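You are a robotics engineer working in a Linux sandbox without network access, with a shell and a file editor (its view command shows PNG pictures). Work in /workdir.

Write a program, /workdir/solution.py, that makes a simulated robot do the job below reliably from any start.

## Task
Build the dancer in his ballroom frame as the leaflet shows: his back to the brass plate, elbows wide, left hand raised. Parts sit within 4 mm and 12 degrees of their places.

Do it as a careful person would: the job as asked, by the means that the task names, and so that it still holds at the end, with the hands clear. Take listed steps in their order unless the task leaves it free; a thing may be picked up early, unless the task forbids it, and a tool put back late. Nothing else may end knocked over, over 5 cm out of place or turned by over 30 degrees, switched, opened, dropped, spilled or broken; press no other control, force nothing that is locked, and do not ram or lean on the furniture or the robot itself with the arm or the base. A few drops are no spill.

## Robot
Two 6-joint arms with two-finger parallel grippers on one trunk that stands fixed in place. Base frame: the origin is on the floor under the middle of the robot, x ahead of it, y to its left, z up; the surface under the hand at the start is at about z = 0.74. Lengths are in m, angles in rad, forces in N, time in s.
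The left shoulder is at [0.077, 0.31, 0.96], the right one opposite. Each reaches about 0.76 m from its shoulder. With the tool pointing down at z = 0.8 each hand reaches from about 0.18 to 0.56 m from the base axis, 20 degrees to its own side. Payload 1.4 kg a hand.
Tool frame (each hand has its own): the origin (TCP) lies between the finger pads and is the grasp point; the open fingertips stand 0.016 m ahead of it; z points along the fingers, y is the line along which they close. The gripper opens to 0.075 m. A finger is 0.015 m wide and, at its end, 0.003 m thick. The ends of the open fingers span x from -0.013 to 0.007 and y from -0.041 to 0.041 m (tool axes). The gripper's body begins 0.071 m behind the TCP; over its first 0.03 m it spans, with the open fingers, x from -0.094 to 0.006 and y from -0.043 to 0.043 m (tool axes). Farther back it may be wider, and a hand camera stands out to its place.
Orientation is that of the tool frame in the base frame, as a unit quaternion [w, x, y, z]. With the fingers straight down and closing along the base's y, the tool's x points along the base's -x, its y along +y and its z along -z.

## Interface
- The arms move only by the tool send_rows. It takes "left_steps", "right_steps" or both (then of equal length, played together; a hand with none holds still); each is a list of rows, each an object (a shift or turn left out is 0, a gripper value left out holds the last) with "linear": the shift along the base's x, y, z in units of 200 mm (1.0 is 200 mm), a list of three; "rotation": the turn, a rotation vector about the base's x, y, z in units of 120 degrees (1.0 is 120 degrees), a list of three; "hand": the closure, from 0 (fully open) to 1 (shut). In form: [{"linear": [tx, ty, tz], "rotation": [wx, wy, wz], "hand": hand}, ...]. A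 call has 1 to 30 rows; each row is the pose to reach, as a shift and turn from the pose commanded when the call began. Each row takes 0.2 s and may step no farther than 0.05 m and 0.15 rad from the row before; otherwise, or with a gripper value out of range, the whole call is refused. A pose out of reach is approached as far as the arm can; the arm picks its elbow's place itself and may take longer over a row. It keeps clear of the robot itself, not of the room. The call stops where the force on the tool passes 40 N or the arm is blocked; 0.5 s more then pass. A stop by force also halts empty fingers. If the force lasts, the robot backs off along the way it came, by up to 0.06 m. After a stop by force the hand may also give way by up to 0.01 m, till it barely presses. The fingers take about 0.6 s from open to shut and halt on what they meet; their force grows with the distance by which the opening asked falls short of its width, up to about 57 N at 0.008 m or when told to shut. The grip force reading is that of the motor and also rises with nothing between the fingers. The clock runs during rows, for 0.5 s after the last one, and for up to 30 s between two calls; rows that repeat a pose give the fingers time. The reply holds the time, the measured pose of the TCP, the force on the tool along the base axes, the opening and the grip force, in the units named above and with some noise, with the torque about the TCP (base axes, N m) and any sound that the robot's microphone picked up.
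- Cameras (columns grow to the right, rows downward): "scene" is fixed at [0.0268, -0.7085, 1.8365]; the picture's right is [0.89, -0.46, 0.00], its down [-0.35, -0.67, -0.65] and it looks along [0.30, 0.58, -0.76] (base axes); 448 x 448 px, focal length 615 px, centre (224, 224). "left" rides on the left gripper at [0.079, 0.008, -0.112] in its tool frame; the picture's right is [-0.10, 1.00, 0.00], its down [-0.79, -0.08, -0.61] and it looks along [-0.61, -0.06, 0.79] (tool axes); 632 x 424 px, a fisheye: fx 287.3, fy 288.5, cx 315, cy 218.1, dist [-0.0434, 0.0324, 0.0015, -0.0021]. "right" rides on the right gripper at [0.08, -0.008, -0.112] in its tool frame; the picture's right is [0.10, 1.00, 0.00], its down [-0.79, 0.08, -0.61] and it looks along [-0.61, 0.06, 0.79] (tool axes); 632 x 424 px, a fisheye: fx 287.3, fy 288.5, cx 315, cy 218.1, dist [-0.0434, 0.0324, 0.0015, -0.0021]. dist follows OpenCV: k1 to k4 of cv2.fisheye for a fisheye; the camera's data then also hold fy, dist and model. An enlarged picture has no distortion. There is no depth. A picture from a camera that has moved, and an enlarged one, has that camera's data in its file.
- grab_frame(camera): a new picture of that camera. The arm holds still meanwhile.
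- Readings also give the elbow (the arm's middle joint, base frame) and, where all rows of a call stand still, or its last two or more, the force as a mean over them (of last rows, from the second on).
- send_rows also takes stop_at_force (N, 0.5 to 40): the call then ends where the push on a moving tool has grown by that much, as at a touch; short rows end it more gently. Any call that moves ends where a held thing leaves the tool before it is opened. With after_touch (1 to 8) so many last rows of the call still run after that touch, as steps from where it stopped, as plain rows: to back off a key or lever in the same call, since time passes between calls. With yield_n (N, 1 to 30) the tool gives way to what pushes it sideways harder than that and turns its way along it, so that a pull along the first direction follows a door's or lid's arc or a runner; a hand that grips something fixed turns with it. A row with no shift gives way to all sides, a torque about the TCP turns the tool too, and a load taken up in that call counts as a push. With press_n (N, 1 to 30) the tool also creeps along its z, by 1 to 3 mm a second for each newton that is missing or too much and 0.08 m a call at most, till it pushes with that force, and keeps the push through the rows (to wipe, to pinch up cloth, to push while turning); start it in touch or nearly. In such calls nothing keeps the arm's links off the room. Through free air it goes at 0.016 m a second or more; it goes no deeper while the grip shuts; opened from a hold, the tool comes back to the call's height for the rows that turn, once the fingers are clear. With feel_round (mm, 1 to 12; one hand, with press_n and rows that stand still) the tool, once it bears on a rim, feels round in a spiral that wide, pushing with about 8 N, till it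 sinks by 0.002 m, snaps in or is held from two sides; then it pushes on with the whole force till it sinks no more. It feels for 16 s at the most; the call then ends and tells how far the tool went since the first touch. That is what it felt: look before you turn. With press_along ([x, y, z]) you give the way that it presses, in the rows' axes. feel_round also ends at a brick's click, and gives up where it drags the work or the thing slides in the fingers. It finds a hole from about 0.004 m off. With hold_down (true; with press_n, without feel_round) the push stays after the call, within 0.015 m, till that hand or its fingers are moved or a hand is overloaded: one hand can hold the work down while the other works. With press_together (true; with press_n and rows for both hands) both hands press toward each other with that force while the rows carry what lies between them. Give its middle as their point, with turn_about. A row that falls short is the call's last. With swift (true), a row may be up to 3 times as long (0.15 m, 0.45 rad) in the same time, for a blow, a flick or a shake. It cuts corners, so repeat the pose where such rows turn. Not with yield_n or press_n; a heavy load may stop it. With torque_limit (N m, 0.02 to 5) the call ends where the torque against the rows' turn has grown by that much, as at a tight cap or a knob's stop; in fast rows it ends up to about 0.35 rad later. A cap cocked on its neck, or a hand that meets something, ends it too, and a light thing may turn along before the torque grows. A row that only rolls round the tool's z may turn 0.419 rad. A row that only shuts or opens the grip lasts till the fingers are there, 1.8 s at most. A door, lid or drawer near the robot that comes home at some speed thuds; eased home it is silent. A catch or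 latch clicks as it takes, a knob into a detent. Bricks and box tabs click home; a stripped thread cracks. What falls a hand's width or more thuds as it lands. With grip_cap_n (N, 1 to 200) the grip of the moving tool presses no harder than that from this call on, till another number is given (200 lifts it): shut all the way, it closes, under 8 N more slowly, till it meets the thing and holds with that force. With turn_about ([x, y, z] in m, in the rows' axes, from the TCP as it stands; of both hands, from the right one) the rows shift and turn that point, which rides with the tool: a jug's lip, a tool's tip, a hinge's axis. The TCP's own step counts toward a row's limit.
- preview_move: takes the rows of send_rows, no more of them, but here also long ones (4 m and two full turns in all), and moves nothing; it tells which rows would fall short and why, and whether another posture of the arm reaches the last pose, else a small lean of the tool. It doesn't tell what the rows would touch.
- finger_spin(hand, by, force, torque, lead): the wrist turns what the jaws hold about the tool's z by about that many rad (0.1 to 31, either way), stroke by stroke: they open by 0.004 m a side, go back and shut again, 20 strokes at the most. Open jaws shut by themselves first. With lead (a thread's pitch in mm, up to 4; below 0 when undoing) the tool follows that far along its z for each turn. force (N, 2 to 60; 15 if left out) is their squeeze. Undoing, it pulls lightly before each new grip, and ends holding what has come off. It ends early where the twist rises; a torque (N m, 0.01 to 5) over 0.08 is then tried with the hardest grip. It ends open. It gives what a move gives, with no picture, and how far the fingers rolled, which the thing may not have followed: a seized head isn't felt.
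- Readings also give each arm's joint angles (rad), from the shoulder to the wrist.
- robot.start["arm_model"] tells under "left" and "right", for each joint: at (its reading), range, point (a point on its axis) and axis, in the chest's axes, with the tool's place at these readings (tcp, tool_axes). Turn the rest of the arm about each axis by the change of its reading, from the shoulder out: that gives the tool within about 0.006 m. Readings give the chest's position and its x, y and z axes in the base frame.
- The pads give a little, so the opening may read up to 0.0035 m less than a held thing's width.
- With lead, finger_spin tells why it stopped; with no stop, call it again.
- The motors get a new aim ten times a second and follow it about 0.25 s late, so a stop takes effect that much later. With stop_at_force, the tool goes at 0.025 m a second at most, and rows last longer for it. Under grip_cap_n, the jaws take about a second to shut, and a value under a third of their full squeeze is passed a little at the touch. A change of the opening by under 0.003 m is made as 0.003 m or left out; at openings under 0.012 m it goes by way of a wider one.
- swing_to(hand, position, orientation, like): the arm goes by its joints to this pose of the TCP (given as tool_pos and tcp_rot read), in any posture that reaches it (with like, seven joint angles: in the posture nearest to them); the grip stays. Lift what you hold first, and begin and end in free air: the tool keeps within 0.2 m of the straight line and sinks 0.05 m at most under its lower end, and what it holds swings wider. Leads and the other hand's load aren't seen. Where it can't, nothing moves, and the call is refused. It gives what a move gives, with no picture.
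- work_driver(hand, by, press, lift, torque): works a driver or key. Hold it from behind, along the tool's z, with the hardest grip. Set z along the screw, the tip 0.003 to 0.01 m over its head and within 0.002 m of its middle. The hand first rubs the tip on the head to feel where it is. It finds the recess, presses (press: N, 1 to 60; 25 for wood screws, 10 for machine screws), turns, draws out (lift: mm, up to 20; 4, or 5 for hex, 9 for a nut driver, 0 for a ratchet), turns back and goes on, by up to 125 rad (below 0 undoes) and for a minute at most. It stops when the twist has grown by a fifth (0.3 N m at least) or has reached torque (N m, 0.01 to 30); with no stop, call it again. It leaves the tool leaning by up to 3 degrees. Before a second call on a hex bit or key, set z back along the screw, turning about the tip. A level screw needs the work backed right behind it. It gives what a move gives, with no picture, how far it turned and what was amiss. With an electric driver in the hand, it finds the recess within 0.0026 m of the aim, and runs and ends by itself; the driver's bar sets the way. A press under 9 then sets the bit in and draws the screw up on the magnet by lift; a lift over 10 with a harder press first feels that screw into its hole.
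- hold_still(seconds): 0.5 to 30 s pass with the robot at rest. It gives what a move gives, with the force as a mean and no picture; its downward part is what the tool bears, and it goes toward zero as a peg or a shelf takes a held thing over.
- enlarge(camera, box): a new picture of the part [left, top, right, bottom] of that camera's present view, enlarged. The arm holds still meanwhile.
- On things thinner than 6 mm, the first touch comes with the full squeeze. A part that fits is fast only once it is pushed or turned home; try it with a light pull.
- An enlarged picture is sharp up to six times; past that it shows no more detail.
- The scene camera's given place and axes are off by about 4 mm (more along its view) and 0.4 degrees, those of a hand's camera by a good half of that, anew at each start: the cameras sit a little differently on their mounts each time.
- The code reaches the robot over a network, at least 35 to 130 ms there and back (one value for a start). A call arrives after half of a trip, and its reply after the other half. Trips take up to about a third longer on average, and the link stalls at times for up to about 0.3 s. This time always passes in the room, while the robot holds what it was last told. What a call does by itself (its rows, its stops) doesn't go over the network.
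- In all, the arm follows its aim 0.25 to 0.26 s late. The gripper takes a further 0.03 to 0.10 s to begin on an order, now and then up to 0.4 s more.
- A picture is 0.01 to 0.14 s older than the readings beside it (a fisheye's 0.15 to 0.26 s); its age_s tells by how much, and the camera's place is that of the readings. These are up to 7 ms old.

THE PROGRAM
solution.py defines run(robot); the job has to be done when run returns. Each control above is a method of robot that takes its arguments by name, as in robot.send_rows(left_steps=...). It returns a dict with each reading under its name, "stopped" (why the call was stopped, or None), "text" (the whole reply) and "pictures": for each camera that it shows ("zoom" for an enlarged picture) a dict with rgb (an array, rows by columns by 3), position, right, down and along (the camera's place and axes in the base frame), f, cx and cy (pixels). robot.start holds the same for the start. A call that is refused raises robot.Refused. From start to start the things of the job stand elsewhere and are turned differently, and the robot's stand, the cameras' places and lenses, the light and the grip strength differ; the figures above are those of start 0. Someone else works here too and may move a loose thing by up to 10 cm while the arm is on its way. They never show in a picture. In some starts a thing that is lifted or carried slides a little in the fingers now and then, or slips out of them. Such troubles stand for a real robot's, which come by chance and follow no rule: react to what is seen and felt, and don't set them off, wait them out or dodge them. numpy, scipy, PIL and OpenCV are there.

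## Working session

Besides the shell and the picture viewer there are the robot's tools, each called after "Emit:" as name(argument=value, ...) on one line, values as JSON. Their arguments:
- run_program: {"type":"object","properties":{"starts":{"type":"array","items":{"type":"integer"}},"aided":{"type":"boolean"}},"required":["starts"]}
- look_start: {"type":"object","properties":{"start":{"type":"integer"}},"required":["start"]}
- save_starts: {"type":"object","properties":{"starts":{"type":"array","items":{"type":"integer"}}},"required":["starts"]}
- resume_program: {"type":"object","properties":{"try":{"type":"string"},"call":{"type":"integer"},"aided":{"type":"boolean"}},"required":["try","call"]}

Start 0 reads:
clock: 0.0
left_tool_pos: [0.2725, 0.4495, 0.9617]
left_tcp_rot: [-0.004, -0.002, 1.0, 0.004]
left_ft_force: [-0.2, 0.1, -0.2]
left_ft_torque: [0.02, -0.05, 0.02]
left_opening: 0.0751
left_gripper_force: 0.0
left_joint angles: [-0.52, 0.101, 0.0, 1.794, 1.25, 1.583, -0.517]
left_elbow: [0.0999, 0.3232, 1.223]
right_tool_pos: [0.289, -0.1669, 1.017]
right_tcp_rot: [0.001, 0.0, 1.0, 0.004]
right_ft_force: [0.8, 0.0, 0.4]
right_ft_torque: [0.02, 0.01, 0.03]
right_opening: 0.0751
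right_gripper_force: 0.0
right_joint angles: [0.45, 0.126, 0.0, 1.545, 1.468, 1.564, 0.45]
right_elbow: [0.108, -0.2771, 1.222]
chest position: [-0.0, 0.0, 0.9602]
chest axes: [[1.0, 0.0, 0.0], [0.0, 1.0, 0.0], [0.0, 0.0, 1.0]]
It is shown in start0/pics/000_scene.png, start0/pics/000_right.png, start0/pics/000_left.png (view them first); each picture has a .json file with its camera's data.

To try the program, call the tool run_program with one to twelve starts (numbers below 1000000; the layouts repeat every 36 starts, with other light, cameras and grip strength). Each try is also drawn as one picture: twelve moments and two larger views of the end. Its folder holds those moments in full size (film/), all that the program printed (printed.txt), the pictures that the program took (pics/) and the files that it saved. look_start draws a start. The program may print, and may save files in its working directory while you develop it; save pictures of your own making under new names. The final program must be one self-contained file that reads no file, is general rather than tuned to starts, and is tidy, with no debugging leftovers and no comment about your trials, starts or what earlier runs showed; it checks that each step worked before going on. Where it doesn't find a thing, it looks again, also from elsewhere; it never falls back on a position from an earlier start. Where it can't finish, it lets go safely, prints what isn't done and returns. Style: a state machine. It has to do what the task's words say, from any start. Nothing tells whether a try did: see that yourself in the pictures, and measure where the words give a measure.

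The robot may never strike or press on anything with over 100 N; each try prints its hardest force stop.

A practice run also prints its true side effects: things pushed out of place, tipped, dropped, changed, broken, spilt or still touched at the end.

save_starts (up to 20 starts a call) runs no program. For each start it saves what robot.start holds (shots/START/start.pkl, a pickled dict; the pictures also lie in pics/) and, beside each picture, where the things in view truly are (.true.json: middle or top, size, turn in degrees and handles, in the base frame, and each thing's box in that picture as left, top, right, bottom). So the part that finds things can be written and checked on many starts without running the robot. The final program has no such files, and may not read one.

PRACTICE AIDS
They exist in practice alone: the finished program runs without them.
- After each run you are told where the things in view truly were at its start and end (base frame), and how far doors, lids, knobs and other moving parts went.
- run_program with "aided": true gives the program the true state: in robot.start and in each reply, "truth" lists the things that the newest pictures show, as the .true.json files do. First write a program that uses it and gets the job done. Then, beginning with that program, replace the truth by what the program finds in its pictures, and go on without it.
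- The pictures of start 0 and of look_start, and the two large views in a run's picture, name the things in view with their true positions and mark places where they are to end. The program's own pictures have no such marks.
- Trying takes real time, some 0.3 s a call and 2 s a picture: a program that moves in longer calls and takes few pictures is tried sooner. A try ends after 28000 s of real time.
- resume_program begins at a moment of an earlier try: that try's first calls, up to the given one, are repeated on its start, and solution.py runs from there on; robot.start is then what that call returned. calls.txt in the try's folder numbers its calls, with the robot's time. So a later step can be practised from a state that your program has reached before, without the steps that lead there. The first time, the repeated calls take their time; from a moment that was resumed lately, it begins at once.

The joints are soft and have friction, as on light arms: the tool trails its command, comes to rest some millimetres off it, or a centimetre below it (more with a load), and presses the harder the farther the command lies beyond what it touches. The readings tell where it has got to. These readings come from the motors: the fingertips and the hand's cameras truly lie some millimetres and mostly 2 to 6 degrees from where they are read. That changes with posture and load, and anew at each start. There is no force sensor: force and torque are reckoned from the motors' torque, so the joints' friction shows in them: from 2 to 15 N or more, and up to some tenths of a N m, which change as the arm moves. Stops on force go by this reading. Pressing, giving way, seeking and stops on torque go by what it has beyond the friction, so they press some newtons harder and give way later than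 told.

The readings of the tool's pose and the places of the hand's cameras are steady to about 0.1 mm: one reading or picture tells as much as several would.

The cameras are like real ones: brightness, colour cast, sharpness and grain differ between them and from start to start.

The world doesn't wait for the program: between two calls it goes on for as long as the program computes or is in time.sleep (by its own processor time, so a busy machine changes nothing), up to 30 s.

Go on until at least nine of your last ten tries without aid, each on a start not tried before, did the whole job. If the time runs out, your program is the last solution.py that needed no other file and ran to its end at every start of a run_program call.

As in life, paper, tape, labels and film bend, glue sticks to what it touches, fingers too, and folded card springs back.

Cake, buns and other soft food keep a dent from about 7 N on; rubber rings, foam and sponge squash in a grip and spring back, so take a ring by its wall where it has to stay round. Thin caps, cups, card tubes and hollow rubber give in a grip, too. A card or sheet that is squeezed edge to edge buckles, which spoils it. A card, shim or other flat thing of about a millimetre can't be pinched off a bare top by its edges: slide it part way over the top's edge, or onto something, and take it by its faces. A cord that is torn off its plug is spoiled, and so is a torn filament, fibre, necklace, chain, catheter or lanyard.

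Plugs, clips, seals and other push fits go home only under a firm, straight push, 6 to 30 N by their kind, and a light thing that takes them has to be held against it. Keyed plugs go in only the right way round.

```bash
cd /workdir; ls -laR . | head -50; cat start0/pics/*.json; nproc; free -g; python3 -c "import numpy, scipy, cv2, PIL; print(numpy.__version__, scipy.__version__, cv2.__version__, PIL.__version__)"; python3 --version; pip list 2>/dev/null
```

```text
.:
total 16
drwxr-xr-x  4 agent agent 4096 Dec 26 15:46 .
drwxr-xr-x 22 root  root  4096 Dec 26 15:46 ..
drwxr-xr-x  2 agent agent 4096 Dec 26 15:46 pics
drwxr-xr-x  3 agent agent 4096 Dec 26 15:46 start0

./pics:
total 8
drwxr-xr-x 2 agent agent 4096 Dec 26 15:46 .
drwxr-xr-x 4 agent agent 4096 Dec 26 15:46 ..

./start0:
total 12
drwxr-xr-x 3 agent agent 4096 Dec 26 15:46 .
drwxr-xr-x 4 agent agent 4096 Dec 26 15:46 ..
drwxr-xr-x 2 agent agent 4096 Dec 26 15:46 pics

./start0/pics:
total 1080
drwxr-xr-x 2 agent agent   4096 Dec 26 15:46 .
drwxr-xr-x 3 agent agent   4096 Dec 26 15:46 ..
-rw-r--r-- 1 agent agent    275 Jan  1  1970 000_left.json
-rw-r--r-- 1 agent agent 411161 Jan  1  1970 000_left.png
-rw-r--r-- 1 agent agent    276 Jan  1  1970 000_right.json
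-rw-r--r-- 1 agent agent 372191 Jan  1  1970 000_right.png
-rw-r--r-- 1 agent agent    199 Jan  1  1970 000_scene.json
-rw-r--r-- 1 agent agent 295317 Jan  1  1970 000_scene.png
{"position": [0.1944, 0.4566, 1.0738], "right": [0.0921, 0.9957, 0.0082], "down": [0.7942, -0.0784, 0.6026], "along": [0.6007, -0.0489, -0.798], "f": 287.3, "cx": 315.0, "cy": 218.1, "fy": 288.5, "dist": [-0.0434, 0.0324, 0.0015, -0.0021], "model": "fisheye", "age_s": 0.188}{"position": [0.2097, -0.1767, 1.1291], "right": [-0.0987, 0.9951, 0.0074], "down": [0.7871, 0.0736, 0.6125], "along": [0.6089, 0.0663, -0.7905], "f": 287.3, "cx": 315.0, "cy": 218.1, "fy": 288.5, "dist": [-0.0434, 0.0324, 0.0015, -0.0021], "model": "fisheye", "age_s": 0.179}{"position": [0.0268, -0.7085, 1.8365], "right": [0.8856, -0.4645, 0.0], "down": [-0.3523, -0.6717, -0.6517], "along": [0.3027, 0.5771, -0.7585], "f": 615.4, "cx": 224.0, "cy": 224.0, "age_s": 0.076}2
               total        used        free      shared  buff/cache   available
Mem:               3           0           3           0           0           3
Swap:              0           0           0
2.3.5 1.16.1 4.12.0 12.3.0
Python 3.13.15
```

View /workdir/start0/pics/000_scene.png

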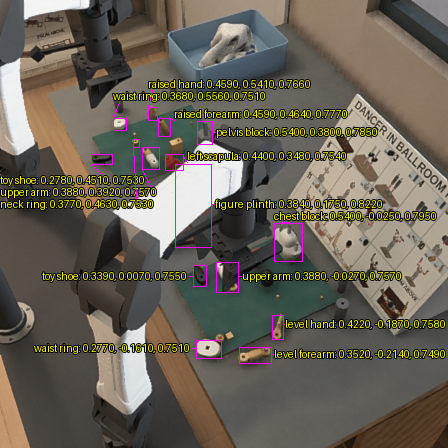

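View /workdir/start0/pics/000_right.png

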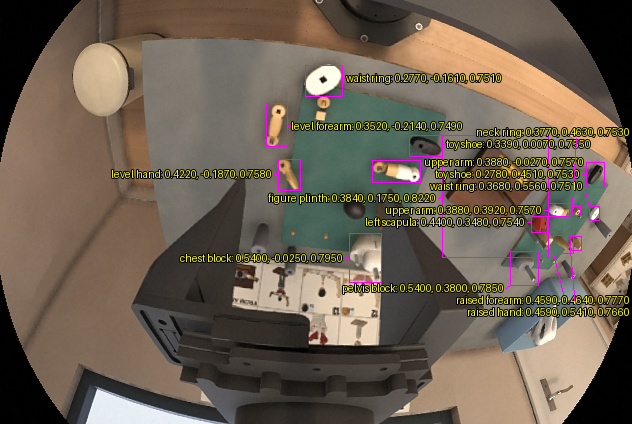

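View /workdir/start0/pics/000_left.png

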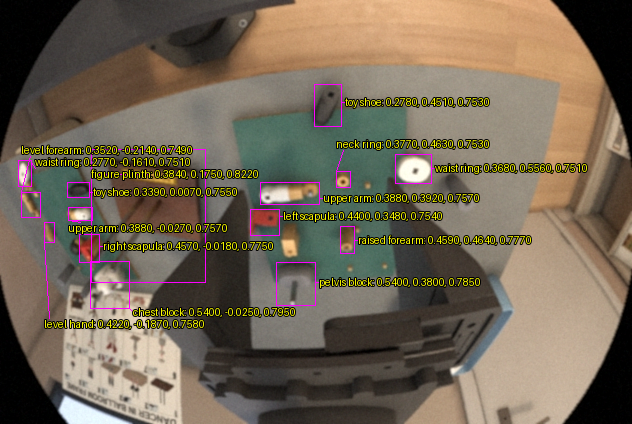

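Emit:
save_starts(starts=[0,1,2,3,4,5,6,7,8,9,10,11,12,13,14,15,16,17])

```text
shots/0: start.pkl, pics/000_scene.true.json, pics/000_right.true.json, pics/000_left.true.json
shots/1: start.pkl, pics/000_scene.true.json, pics/000_right.true.json, pics/000_left.true.json
shots/2: start.pkl, pics/000_scene.true.json, pics/000_right.true.json, pics/000_left.true.json
shots/3: start.pkl, pics/000_scene.true.json, pics/000_right.true.json, pics/000_left.true.json
shots/4: start.pkl, pics/000_scene.true.json, pics/000_right.true.json, pics/000_left.true.json
shots/5: start.pkl, pics/000_scene.true.json, pics/000_right.true.json, pics/000_left.true.json
shots/6: start.pkl, pics/000_scene.true.json, pics/000_right.true.json, pics/000_left.true.json
shots/7: start.pkl, pics/000_scene.true.json, pics/000_right.true.json, pics/000_left.true.json
shots/8: start.pkl, pics/000_scene.true.json, pics/000_right.true.json, pics/000_left.true.json
shots/9: start.pkl, pics/000_scene.true.json, pics/000_right.true.json, pics/000_left.true.json
shots/10: start.pkl, pics/000_scene.true.json, pics/000_right.true.json, pics/000_left.true.json
shots/11: start.pkl, pics/000_scene.true.json, pics/000_right.true.json, pics/000_left.true.json
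shots/12: start.pkl, pics/000_scene.true.json, pics/000_right.true.json, pics/000_left.true.json
shots/13: start.pkl, pics/000_scene.true.json, pics/000_right.true.json, pics/000_left.true.json
shots/14: start.pkl, pics/000_scene.true.json, pics/000_right.true.json, pics/000_left.true.json
shots/15: start.pkl, pics/000_scene.true.json, pics/000_right.true.json, pics/000_left.true.json
shots/16: start.pkl, pics/000_scene.true.json, pics/000_right.true.json, pics/000_left.true.json
shots/17: start.pkl, pics/000_scene.true.json, pics/000_right.true.json, pics/000_left.true.json
```

Emit:
look_start(start=1)

```text
clock: 0.0
left_tool_pos: [0.2937, 0.4097, 0.9619]
left_tcp_rot: [-0.004, -0.002, 1.0, 0.005]
left_ft_force: [0.4, 0.0, -0.5]
left_ft_torque: [0.0, 0.0, 0.02]
left_opening: 0.075
left_gripper_force: 0.0
left_joint angles: [-0.37, 0.108, 0.0, 1.785, 1.253, 1.583, -0.367]
left_elbow: [0.1051, 0.3168, 1.222]
right_tool_pos: [0.3275, -0.22, 0.999]
right_tcp_rot: [0.003, 0.0, 1.0, 0.003]
right_ft_force: [-0.2, -0.4, 0.2]
right_ft_torque: [0.0, -0.01, 0.01]
right_opening: 0.075
right_gripper_force: 0.1
right_joint angles: [0.25, 0.185, 0.0, 1.546, 1.403, 1.566, 0.248]
right_elbow: [0.1269, -0.2829, 1.2188]
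chest position: [-0.0, 0.0, 0.9599]
chest axes: [[1.0, 0.0, 0.0], [0.0, 1.0, 0.0], [0.0, 0.0, 1.0]]
pictures: runs/002_start1/pics/000_scene.png, runs/002_start1/pics/000_right.png, runs/002_start1/pics/000_left.png
```

```bash
cd /workdir; ls -R shots/0; python3 -m json.tool shots/0/pics/000_scene.true.json | tr -d ' \n' | sed 's/},{/},\n{/g'; echo; python3 -c "
import pickle
d=pickle.load(open('shots/0/start.pkl','rb'))
for k,v in d.items():
    if k=='pictures':
        for c,p in v.items(): print(c,{a:(b if a!='rgb' else b.shape) for a,b in p.items()})
    else: print(k,':',v)
"
```

```text
shots/0:
pics
start.pkl

shots/0/pics:
000_left.json
000_left.png
000_left.true.json
000_right.json
000_right.png
000_right.true.json
000_scene.json
000_scene.png
000_scene.true.json
{"time_s":0.0,"things":[{"name":"figureplinth","centre":[0.384,0.175,0.822],"size":[0.16,0.125,0.164],"yaw":-106.0,"tilt":0,"foot_top_z":[0.74,0.904],"box":[175,164,211,247]},
{"name":"toyshoe","centre":[0.278,0.451,0.753],"size":[0.021,0.051,0.014],"yaw":-116.0,"tilt":16,"foot_top_z":[0.739,0.768],"box":[91,154,112,164]},
{"name":"toyshoe","centre":[0.339,0.007,0.755],"size":[0.021,0.051,0.014],"yaw":-5.0,"tilt":0,"foot_top_z":[0.748,0.762],"box":[193,265,206,286]},
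{"name":"pelvisblock","centre":[0.54,0.38,0.785],"size":[0.062,0.037,0.074],"yaw":-90.0,"tilt":0,"foot_top_z":[0.748,0.822],"box":[197,121,212,144]},
{"name":"chestblock","centre":[0.54,-0.025,0.795],"size":[0.081,0.041,0.094],"yaw":-90.0,"tilt":0,"foot_top_z":[0.748,0.842],"box":[274,223,302,261]},
{"name":"waistring","centre":[0.368,0.556,0.751],"size":[0.049,0.033,0.011],"yaw":71.0,"tilt":14,"foot_top_z":[0.739,0.763],"box":[113,118,126,130]},
{"name":"waistring","centre":[0.277,-0.161,0.751],"size":[0.049,0.033,0.011],"yaw":-46.0,"tilt":17,"foot_top_z":[0.738,0.765],"box":[196,340,221,358]},
{"name":"leftscapula","centre":[0.44,0.348,0.754],"size":[0.034,0.036,0.038],"yaw":-11.0,"tilt":45,"foot_top_z":[0.727,0.781],"box":[165,154,183,170]},
{"name":"rightscapula","centre":[0.457,-0.018,0.775],"size":[0.034,0.036,0.038],"yaw":-90.0,"tilt":0,"foot_top_z":[0.756,0.794]},
{"name":"upperarm","centre":[0.388,0.392,0.757],"size":[0.076,0.022,0.018],"yaw":90.0,"tilt":0,"foot_top_z":[0.748,0.766],"box":[142,147,159,169]},
{"name":"upperarm","centre":[0.388,-0.027,0.757],"size":[0.076,0.022,0.018],"yaw":-90.0,"tilt":0,"foot_top_z":[0.748,0.766],"box":[216,262,238,292]},
{"name":"raisedforearm","centre":[0.459,0.464,0.777],"size":[0.028,0.019,0.059],"yaw":-169.0,"tilt":0,"foot_top_z":[0.748,0.807],"box":[158,118,170,136]},
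{"name":"levelforearm","centre":[0.352,-0.214,0.749],"size":[0.067,0.019,0.018],"yaw":-6.0,"tilt":0,"foot_top_z":[0.74,0.758],"box":[239,347,271,363]},
{"name":"raisedhand","centre":[0.459,0.541,0.766],"size":[0.014,0.026,0.037],"yaw":88.0,"tilt":0,"foot_top_z":[0.748,0.785],"box":[148,107,157,120]},
{"name":"levelhand","centre":[0.422,-0.187,0.758],"size":[0.05,0.019,0.024],"yaw":45.0,"tilt":38,"foot_top_z":[0.733,0.784],"box":[272,315,283,339]},
{"name":"neckring","centre":[0.377,0.463,0.753],"size":[0.017,0.017,0.011],"yaw":-58.0,"tilt":0,"foot_top_z":[0.748,0.759],"box":[133,139,139,147]}]}
stopped : None
text : clock: 0.0
left_tool_pos: [0.2725, 0.4495, 0.9617]
left_tcp_rot: [-0.004, -0.002, 1.0, 0.004]
left_ft_force: [-0.2, 0.1, -0.2]
left_ft_torque: [0.02, -0.05, 0.02]
left_opening: 0.0751
left_gripper_force: 0.0
left_joint angles: [-0.52, 0.101, 0.0, 1.794, 1.25, 1.583, -0.517]
left_elbow: [0.0999, 0.3232, 1.223]
right_tool_pos: [0.289, -0.1669, 1.017]
right_tcp_rot: [0.001, 0.0, 1.0, 0.004]
right_ft_force: [0.8, 0.0, 0.4]
right_ft_torque: [0.02, 0.01, 0.03]
right_opening: 0.0751
right_gripper_force: 0.0
right_joint angles: [0.45, 0.126, 0.0, 1.545, 1.468, 1.564, 0.45]
right_elbow: [0.108, -0.2771, 1.222]
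chest position: [-0.0, 0.0, 0.9602]
chest axes: [[1.0, 0.0, 0.0], [0.0, 1.0, 0.0], [0.0, 0.0, 1.0]]
clock : 0.0
left_tool_pos : [0.2725, 0.4495, 0.9617]
left_tcp_rot : [-0.004, -0.002, 1.0, 0.004]
left_ft_force : [-0.2, 0.1, -0.2]
left_ft_torque : [0.02, -0.05, 0.02]
left_opening : 0.0751
left_gripper_force : 0.0
left_joint angles : [-0.52, 0.101, 0.0, 1.794, 1.25, 1.583, -0.517]
left_elbow : [0.0999, 0.3232, 1.223]
right_tool_pos : [0.289, -0.1669, 1.017]
right_tcp_rot : [0.001, 0.0, 1.0, 0.004]
right_ft_force : [0.8, 0.0, 0.4]
right_ft_torque : [0.02, 0.01, 0.03]
right_opening : 0.0751
right_gripper_force : 0.0
right_joint angles : [0.45, 0.126, 0.0, 1.545, 1.468, 1.564, 0.45]
right_elbow : [0.108, -0.2771, 1.222]
chest position : [-0.0, 0.0, 0.9602]
chest axes : [[1.0, 0.0, 0.0], [0.0, 1.0, 0.0], [0.0, 0.0, 1.0]]
scene {'position': array([ 0.0268, -0.7085,  1.8365]), 'right': array([ 0.8856, -0.4645,  0.    ]), 'down': array([-0.3523, -0.6717, -0.6517]), 'along': array([ 0.3027,  0.5771, -0.7585]), 'f': 615.4, 'cx': 224.0, 'cy': 224.0, 'age_s': 0.076, 'rgb': (448, 448, 3)}
right {'position': array([ 0.2097, -0.1767,  1.1291]), 'right': array([-0.0987,  0.9951,  0.0074]), 'down': array([0.7871, 0.0736, 0.6125]), 'along': array([ 0.6089,  0.0663, -0.7905]), 'f': 287.3, 'cx': 315.0, 'cy': 218.1, 'fy': 288.5, 'dist': array([-0.0434,  0.0324,  0.0015, -0.0021]), 'model': 'fisheye', 'age_s': 0.179, 'rgb': (424, 632, 3)}
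left {'position': array([0.1944, 0.4566, 1.0738]), 'right': array([0.0921, 0.9957, 0.0082]), 'down': array([ 0.7942, -0.0784,  0.6026]), 'along': array([ 0.6007, -0.0489, -0.798 ]), 'f': 287.3, 'cx': 315.0, 'cy': 218.1, 'fy': 288.5, 'dist': array([-0.0434,  0.0324,  0.0015, -0.0021]), 'model': 'fisheye', 'age_s': 0.188, 'rgb': (424, 632, 3)}
arm_model : {'left': {'at': [-0.52081, 0.10036, 0.0, 1.79472, 1.25, 1.58371, -0.51679], 'range': [[-2.58309, 3.01942], [-1.53589, 2.05949], [0.0, 0.0], [0.03491, 3.05433], [-1.53589, 1.53589], [0.03491, 3.10669], [-2.05949, 2.05949]], 'point': [[0.06, 0.3, -0.0409], [0.0774, 0.3099, 0.0], [0.0774, 0.3099, 0.0], [0.1003, 0.3231, 0.2627], [0.3183, 0.4482, 0.2415], [0.3524, 0.4677, 0.1673], [0.3178, 0.4484, 0.1322]], 'axis': [[0.0, 0.0, -1.0], [-0.4976, 0.8674, 0.0], [0.0, 0.0, 0.0], [-0.4976, 0.8674, 0.0], [-0.4976, 0.8674, 0.0], [0.8674, 0.4976, -0.0036], [0.0095, -0.0093, 0.9999]], 'slides': [False, False, False, False, False, False, False], 'tcp': [0.2725, 0.4494, 0.0016], 'tool_axes': [[-0.9999, -0.0041, 0.0095], [-0.004, 0.9999, 0.0094], [-0.0095, 0.0093, -0.9999]]}, 'right': {'at': [0.45029, 0.12514, 0.0, 1.54479, 1.46747, 1.56451, 0.45029], 'range': [[-2.58309, 3.01942], [-1.53589, 2.05949], [0.0, 0.0], [0.03491, 3.05433], [-1.53589, 1.53589], [0.03491, 3.10669], [-2.05949, 2.05949]], 'point': [[0.06, -0.3, -0.0409], [0.078, -0.2913, 0.0], [0.078, -0.2913, 0.0], [0.1077, -0.2769, 0.2619], [0.3325, -0.1683, 0.2974], [0.3684, -0.151, 0.2235], [0.3328, -0.1679, 0.1881]], 'axis': [[0.0, 0.0, 1.0], [-0.4352, 0.9004, 0.0], [0.0, 0.0, 0.0], [-0.4352, 0.9004, 0.0], [-0.4352, 0.9004, 0.0], [-0.9003, -0.4352, -0.0042], [0.0011, 0.0074, -1.0]], 'slides': [False, False, False, False, False, False, False], 'tcp': [0.289, -0.1669, 0.057], 'tool_axes':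 [[-1.0, 0.0001, -0.0011], [0.0001, 1.0, 0.0074], [0.0011, 0.0074, -1.0]]}}
```

View /workdir/runs/002_start1/pics/000_scene.png

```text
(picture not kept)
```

```bash
cd /workdir; cat > solution.py <<'EOF'
import numpy as np
from PIL import Image
def run(robot):
    print([a for a in dir(robot) if not a.startswith('_')])
    for i,box in enumerate([[270,90,448,340],[300,90,400,190],[350,130,448,230],[270,170,370,270],[340,220,448,340],[80,100,220,200],[170,220,340,380]]):
        r=robot.enlarge(camera='scene',box=box)
        p=r['pictures']['zoom']
        print({k:(v if k!='rgb' else v.shape) for k,v in p.items()})
        print(r['text'])
    for cam,box in [('right',[250,50,450,250]),('left',[230,70,450,310]),('right',[420,120,632,300])]:
        r=robot.enlarge(camera=cam,box=box)
        p=r['pictures']['zoom']
        print({k:(v if k!='rgb' else v.shape) for k,v in p.items()})
        print(r['text'])
EOF
```

```text
(no output)
```

Emit:
run_program(starts=[0])

```text
start 0: the program ran to its end; ended at 1 s after 10 calls; force stops 0; side effects: none; picture: runs/003_start0/film.png
truly, at the start (base frame, m): figure plinth middle [0.384, 0.175, 0.822], turned -106.0 degrees; toy shoe middle [0.278, 0.451, 0.753], turned -116.0 degrees; toy shoe middle [0.339, 0.007, 0.755], turned -5.0 degrees; pelvis block middle [0.54, 0.38, 0.785], turned -90.0 degrees; chest block middle [0.54, -0.025, 0.795], turned -90.0 degrees; waist ring middle [0.368, 0.556, 0.751], turned 71.0 degrees; waist ring middle [0.277, -0.161, 0.751], turned -46.0 degrees; left scapula middle [0.44, 0.348, 0.754], turned -11.0 degrees; right scapula middle [0.457, -0.018, 0.775], turned -90.0 degrees; upper arm middle [0.388, 0.392, 0.757], turned 90.0 degrees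; upper arm middle [0.388, -0.027, 0.757], turned -90.0 degrees; raised forearm middle [0.459, 0.464, 0.777], turned -169.0 degrees; level forearm middle [0.352, -0.214, 0.749], turned -6.0 degrees; raised hand middle [0.459, 0.541, 0.766], turned 88.0 degrees; level hand middle [0.422, -0.187, 0.758], turned 45.0 degrees; neck ring middle [0.377, 0.463, 0.753], turned -58.0 degrees
truly, at the end (base frame, m): figure plinth middle [0.384, 0.175, 0.822], turned -106.0 degrees; toy shoe middle [0.278, 0.451, 0.753], turned -116.0 degrees; toy shoe middle [0.339, 0.007, 0.755], turned -5.0 degrees; pelvis block middle [0.54, 0.38, 0.785], turned -90.0 degrees; chest block middle [0.54, -0.025, 0.795], turned -90.0 degrees; waist ring middle [0.368, 0.556, 0.751], turned 71.0 degrees; waist ring middle [0.277, -0.161, 0.751], turned -46.0 degrees; left scapula middle [0.44, 0.348, 0.754], turned -11.0 degrees; right scapula middle [0.457, -0.018, 0.775], turned -90.0 degrees; upper arm middle [0.388, 0.392, 0.757], turned 90.0 degrees; upper arm middle [0.388, -0.027, 0.757], turned -90.0 degrees; raised forearm middle [0.459, 0.464, 0.777], turned -169.0 degrees; level forearm middle [0.352, -0.214, 0.749], turned -6.0 degrees; raised hand middle [0.459, 0.541, 0.766], turned 88.0 degrees; level hand middle [0.422, -0.187, 0.758], turned 45.0 degrees; neck ring middle [0.377, 0.463, 0.753], turned -58.0 degrees
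rgb': (448, 448, 3)}
4.48 times; it has an f, cx and cy of its own
{'position': array([ 0.0268, -0.7085,  1.8365]), 'right': array([ 0.8856, -0.4645,  0.    ]), 'down': array([-0.3523, -0.6717, -0.6517]), 'along': array([ 0.3027,  0.5771, -0.7585]), 'f': 2757.1, 'cx': -555.5, 'cy': 421.1, 'age_s': 0.078, 'rgb': (448, 448, 3)}
4.48 times; it has an f, cx and cy of its own
{'position': array([ 0.0268, -0.7085,  1.8365]), 'right': array([ 0.8856, -0.4645,  0.    ]), 'down': array([-0.3523, -0.6717, -0.6517]), 'along': array([ 0.3027,  0.5771, -0.7585]), 'f': 2757.1, 'cx': -206.1, 'cy': 241.9, 'age_s': 0.101, 'rgb': (448, 448, 3)}
4.48 times; it has an f, cx and cy of its own
{'position': array([ 0.0268, -0.7085,  1.8365]), 'right': array([ 0.8856, -0.4645,  0.    ]), 'down': array([-0.3523, -0.6717, -0.6517]), 'along': array([ 0.3027,  0.5771, -0.7585]), 'f': 2297.6, 'cx': -388.3, 'cy': 14.9, 'age_s': 0.067, 'rgb': (448, 448, 3)}
3.73 times; it has an f, cx and cy of its own
{'position': array([ 0.0268, -0.7085,  1.8365]), 'right': array([ 0.8856, -0.4645,  0.    ]), 'down': array([-0.3523, -0.6717, -0.6517]), 'along': array([ 0.3027,  0.5771, -0.7585]), 'f': 1969.4, 'cx': 460.8, 'cy': 460.8, 'age_s': 0.09, 'rgb': (448, 448, 3)}
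3.20 times; it has an f, cx and cy of its own
{'position': array([ 0.0268, -0.7085,  1.8365]), 'right': array([ 0.8856, -0.4645,  0.    ]), 'down': array([-0.3523, -0.6717, -0.6517]), 'along': array([ 0.3027,  0.5771, -0.7585]), 'f': 1621.9, 'cx': 142.3, 'cy': 23.7, 'age_s': 0.066, 'rgb': (448, 448, 3)}
2.64 times; it has an f, cx and cy of its own
{'position': array([ 0.2098, -0.1768,  1.1291]), 'right': array([-0.098 ,  0.9952,  0.0076]), 'down': array([0.7871, 0.0729, 0.6125]), 'along': array([ 0.609 ,  0.066 , -0.7904]), 'f': 734.0, 'cx': 194.6, 'cy': 542.5, 'age_s': 0.182, 'rgb': (632, 632, 3)}
2.55 times; it has an f, cx and cy of its own
{'position': array([0.1945, 0.4566, 1.0738]), 'right': array([0.0926, 0.9956, 0.0085]), 'down': array([ 0.7942, -0.079 ,  0.6025]), 'along': array([ 0.6006, -0.049 , -0.7981]), 'f': 637.8, 'cx': 241.2, 'cy': 400.6, 'age_s': 0.201, 'rgb': (632, 632, 3)}
2.22 times; it has an f, cx and cy of its own
{'position': array([ 0.2098, -0.1768,  1.1291]), 'right': array([-0.098 ,  0.9952,  0.0076]), 'down': array([0.7871, 0.0729, 0.6125]), 'along': array([ 0.609 ,  0.066 , -0.7904]), 'f': 147.4, 'cx': 315.8, 'cy': 315.8, 'age_s': 0.191, 'rgb': (632, 632, 3)}
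0.51 times; it has an f, cx and cy of its own
```

```bash
cd /workdir; ls -R runs/003_start0; cat runs/003_start0/calls.txt; head -3 runs/003_start0/printed.txt; cd runs/003_start0/pics; python3 -c "
from PIL import Image
import glob
fs=sorted(glob.glob('*zoom.png'))
print(fs)
im=Image.new('RGB',(448*4,448*4))
for i,f in enumerate(fs[1:5]):
    im.paste(Image.open(f).resize((896,896),Image.LANCZOS),((i%2)*896,(i//2)*896))
im.save('/tmp/a.png')
"
```

```text
runs/003_start0:
calls.txt
film
film.png
pics
printed.txt
solution.py

runs/003_start0/film:
00_0s.png
01_0s.png
02_0s.png
03_0s.png
04_0s.png
05_0s.png
06_1s.png
07_1s.png
08_1s.png
09_1s.png
10_1s.png
11_1s.png

runs/003_start0/pics:
000_left.json
000_left.png
000_right.json
000_right.png
000_scene.json
000_scene.png
001_zoom.json
001_zoom.png
002_zoom.json
002_zoom.png
003_zoom.json
003_zoom.png
004_zoom.json
004_zoom.png
005_zoom.json
005_zoom.png
006_zoom.json
006_zoom.png
007_zoom.json
007_zoom.png
008_zoom.json
008_zoom.png
009_zoom.json
009_zoom.png
010_zoom.json
010_zoom.png
1 0.1 s enlarge
2 0.2 s enlarge
3 0.3 s enlarge
4 0.4 s enlarge
5 0.5 s enlarge
6 0.6 s enlarge
7 0.7 s enlarge
8 0.7 s enlarge
9 0.8 s enlarge
10 0.9 s enlarge
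['Refused', 'start']
{'position': array([ 0.0268, -0.7085,  1.8365]), 'right': array([ 0.8856, -0.4645,  0.    ]), 'down': array([-0.3523, -0.6717, -0.6517]), 'along': array([ 0.3027,  0.5771, -0.7585]), 'f': 1102.9, 'cx': 46.6, 'cy': 240.1, 'age_s': 0.089, 'rgb': (448, 448, 3)}
1.79 times; it has an f, cx and cy of its own
['001_zoom.png', '002_zoom.png', '003_zoom.png', '004_zoom.png', '005_zoom.png', '006_zoom.png', '007_zoom.png', '008_zoom.png', '009_zoom.png', '010_zoom.png']
```

View /tmp/a.png

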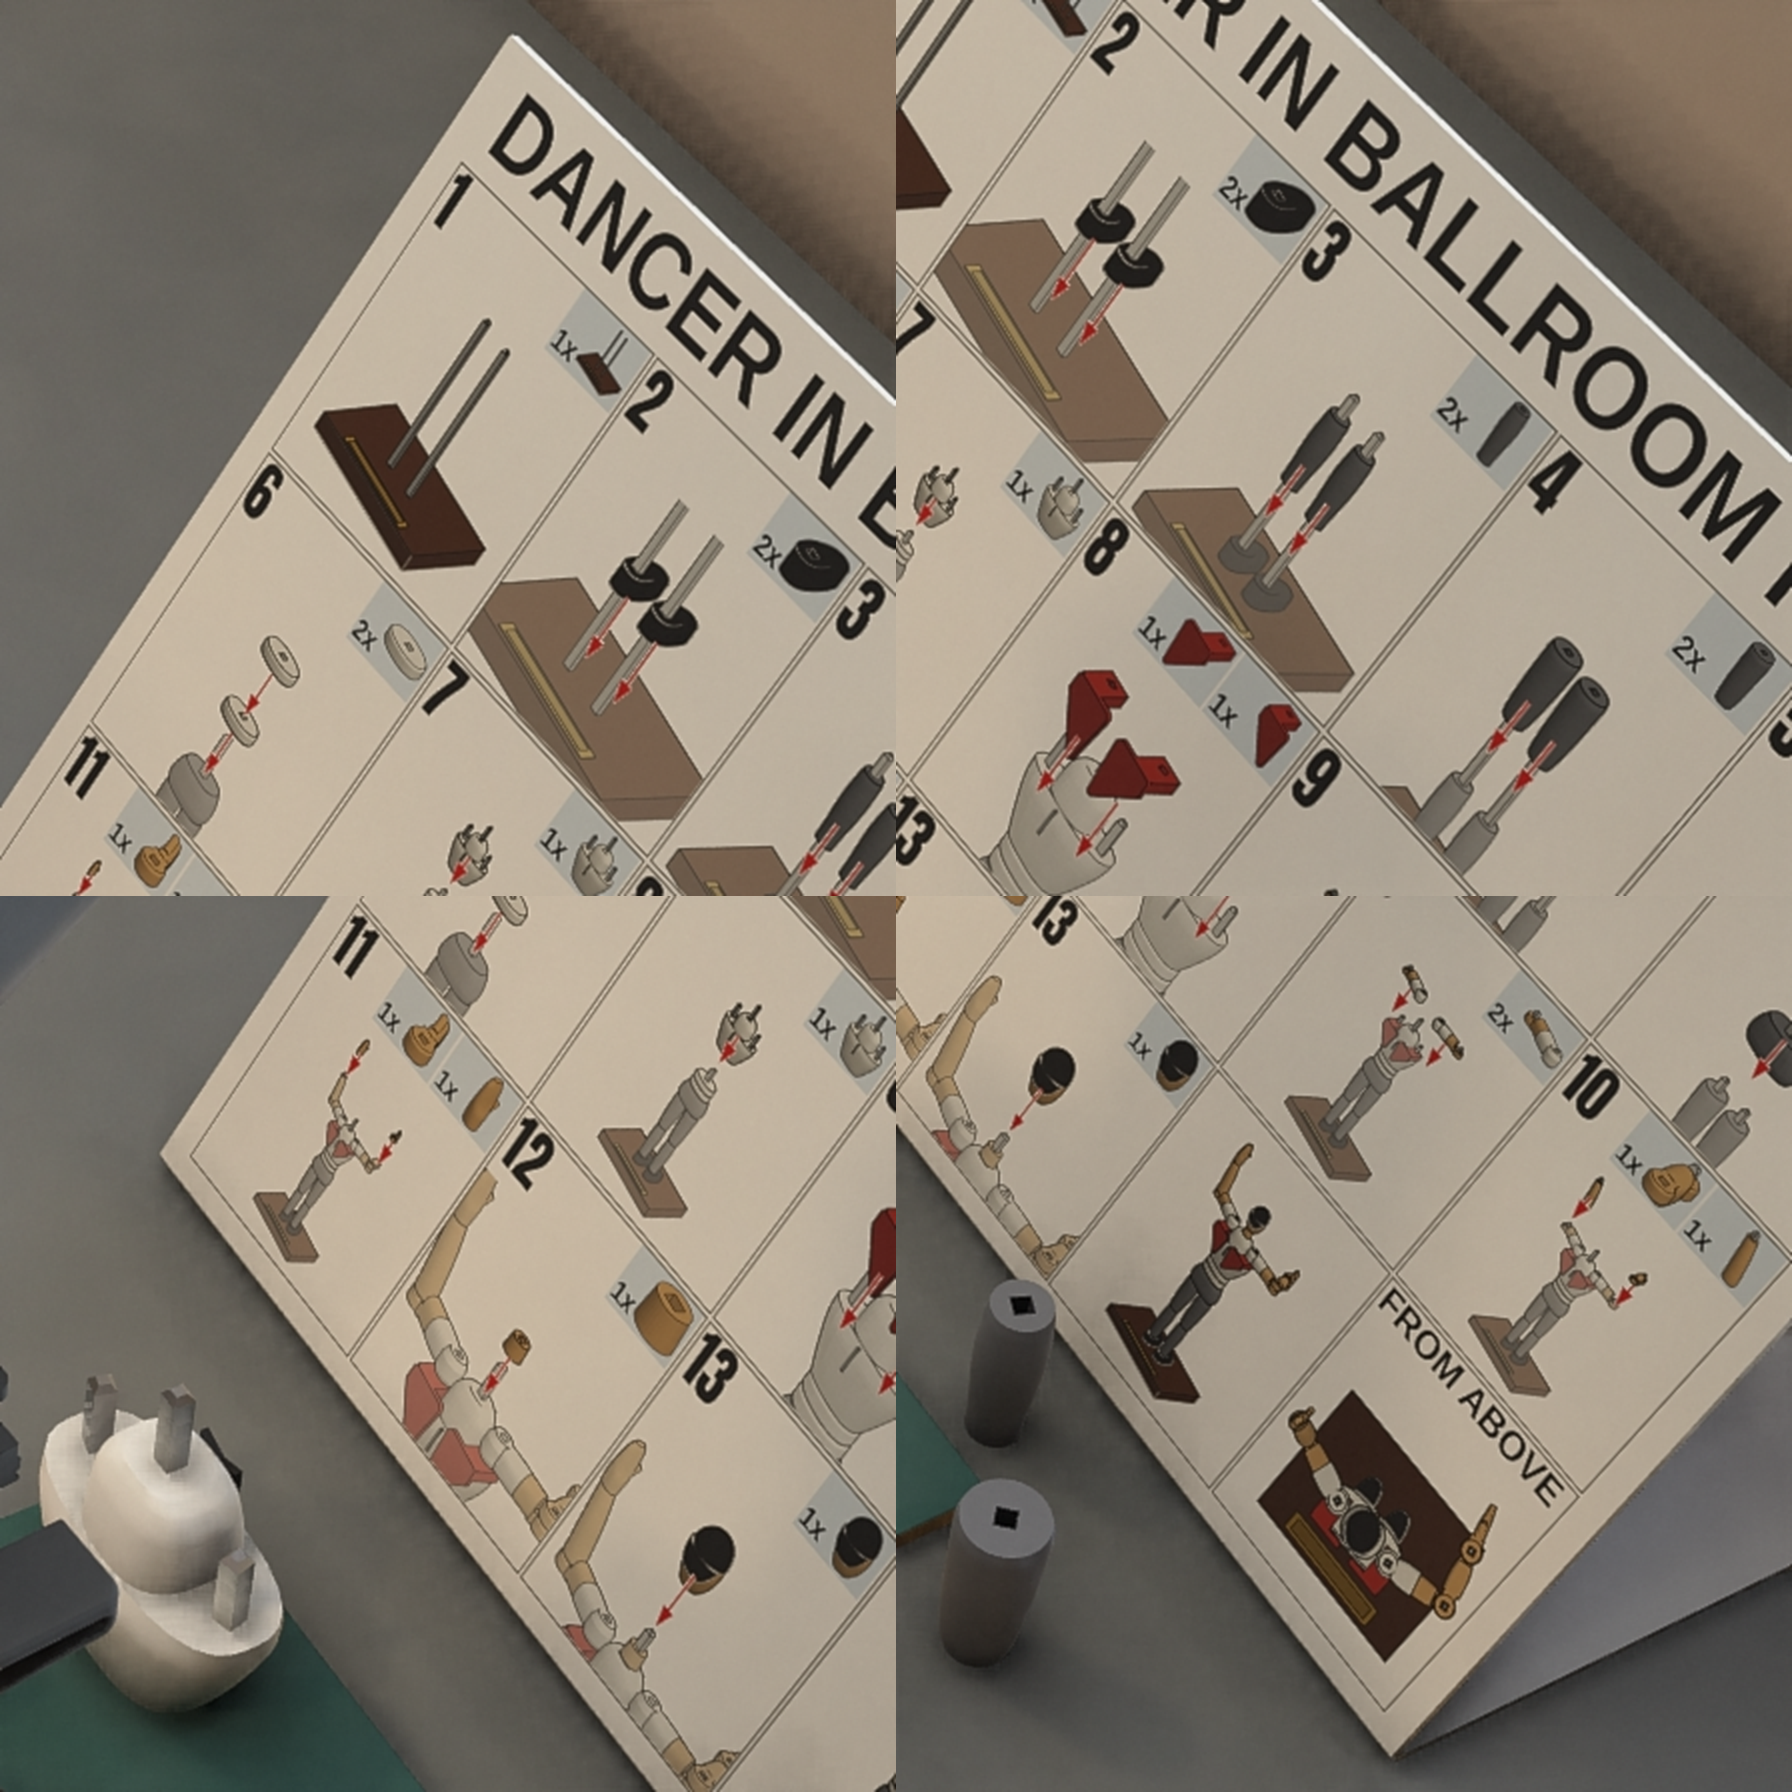

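```bash
cd /workdir/runs/003_start0/pics; python3 -c "
from PIL import Image
import glob
fs=sorted(glob.glob('*zoom.png'))
im=Image.new('RGB',(448*4,448*4))
for i,f in enumerate(fs[5:9]):
    im.paste(Image.open(f).resize((896,896),Image.LANCZOS),((i%2)*896,(i//2)*896))
im.save('/tmp/a.png')
"
cd /workdir; python3 -c "
from PIL import Image
im=Image.new('RGB',(448*4,448*3))
for i in range(12):
    im.paste(Image.open(f'shots/{i}/pics/000_scene.png'),((i%4)*448,(i//4)*448))
im.save('/tmp/b.png')
"
```

```text
(no output)
```

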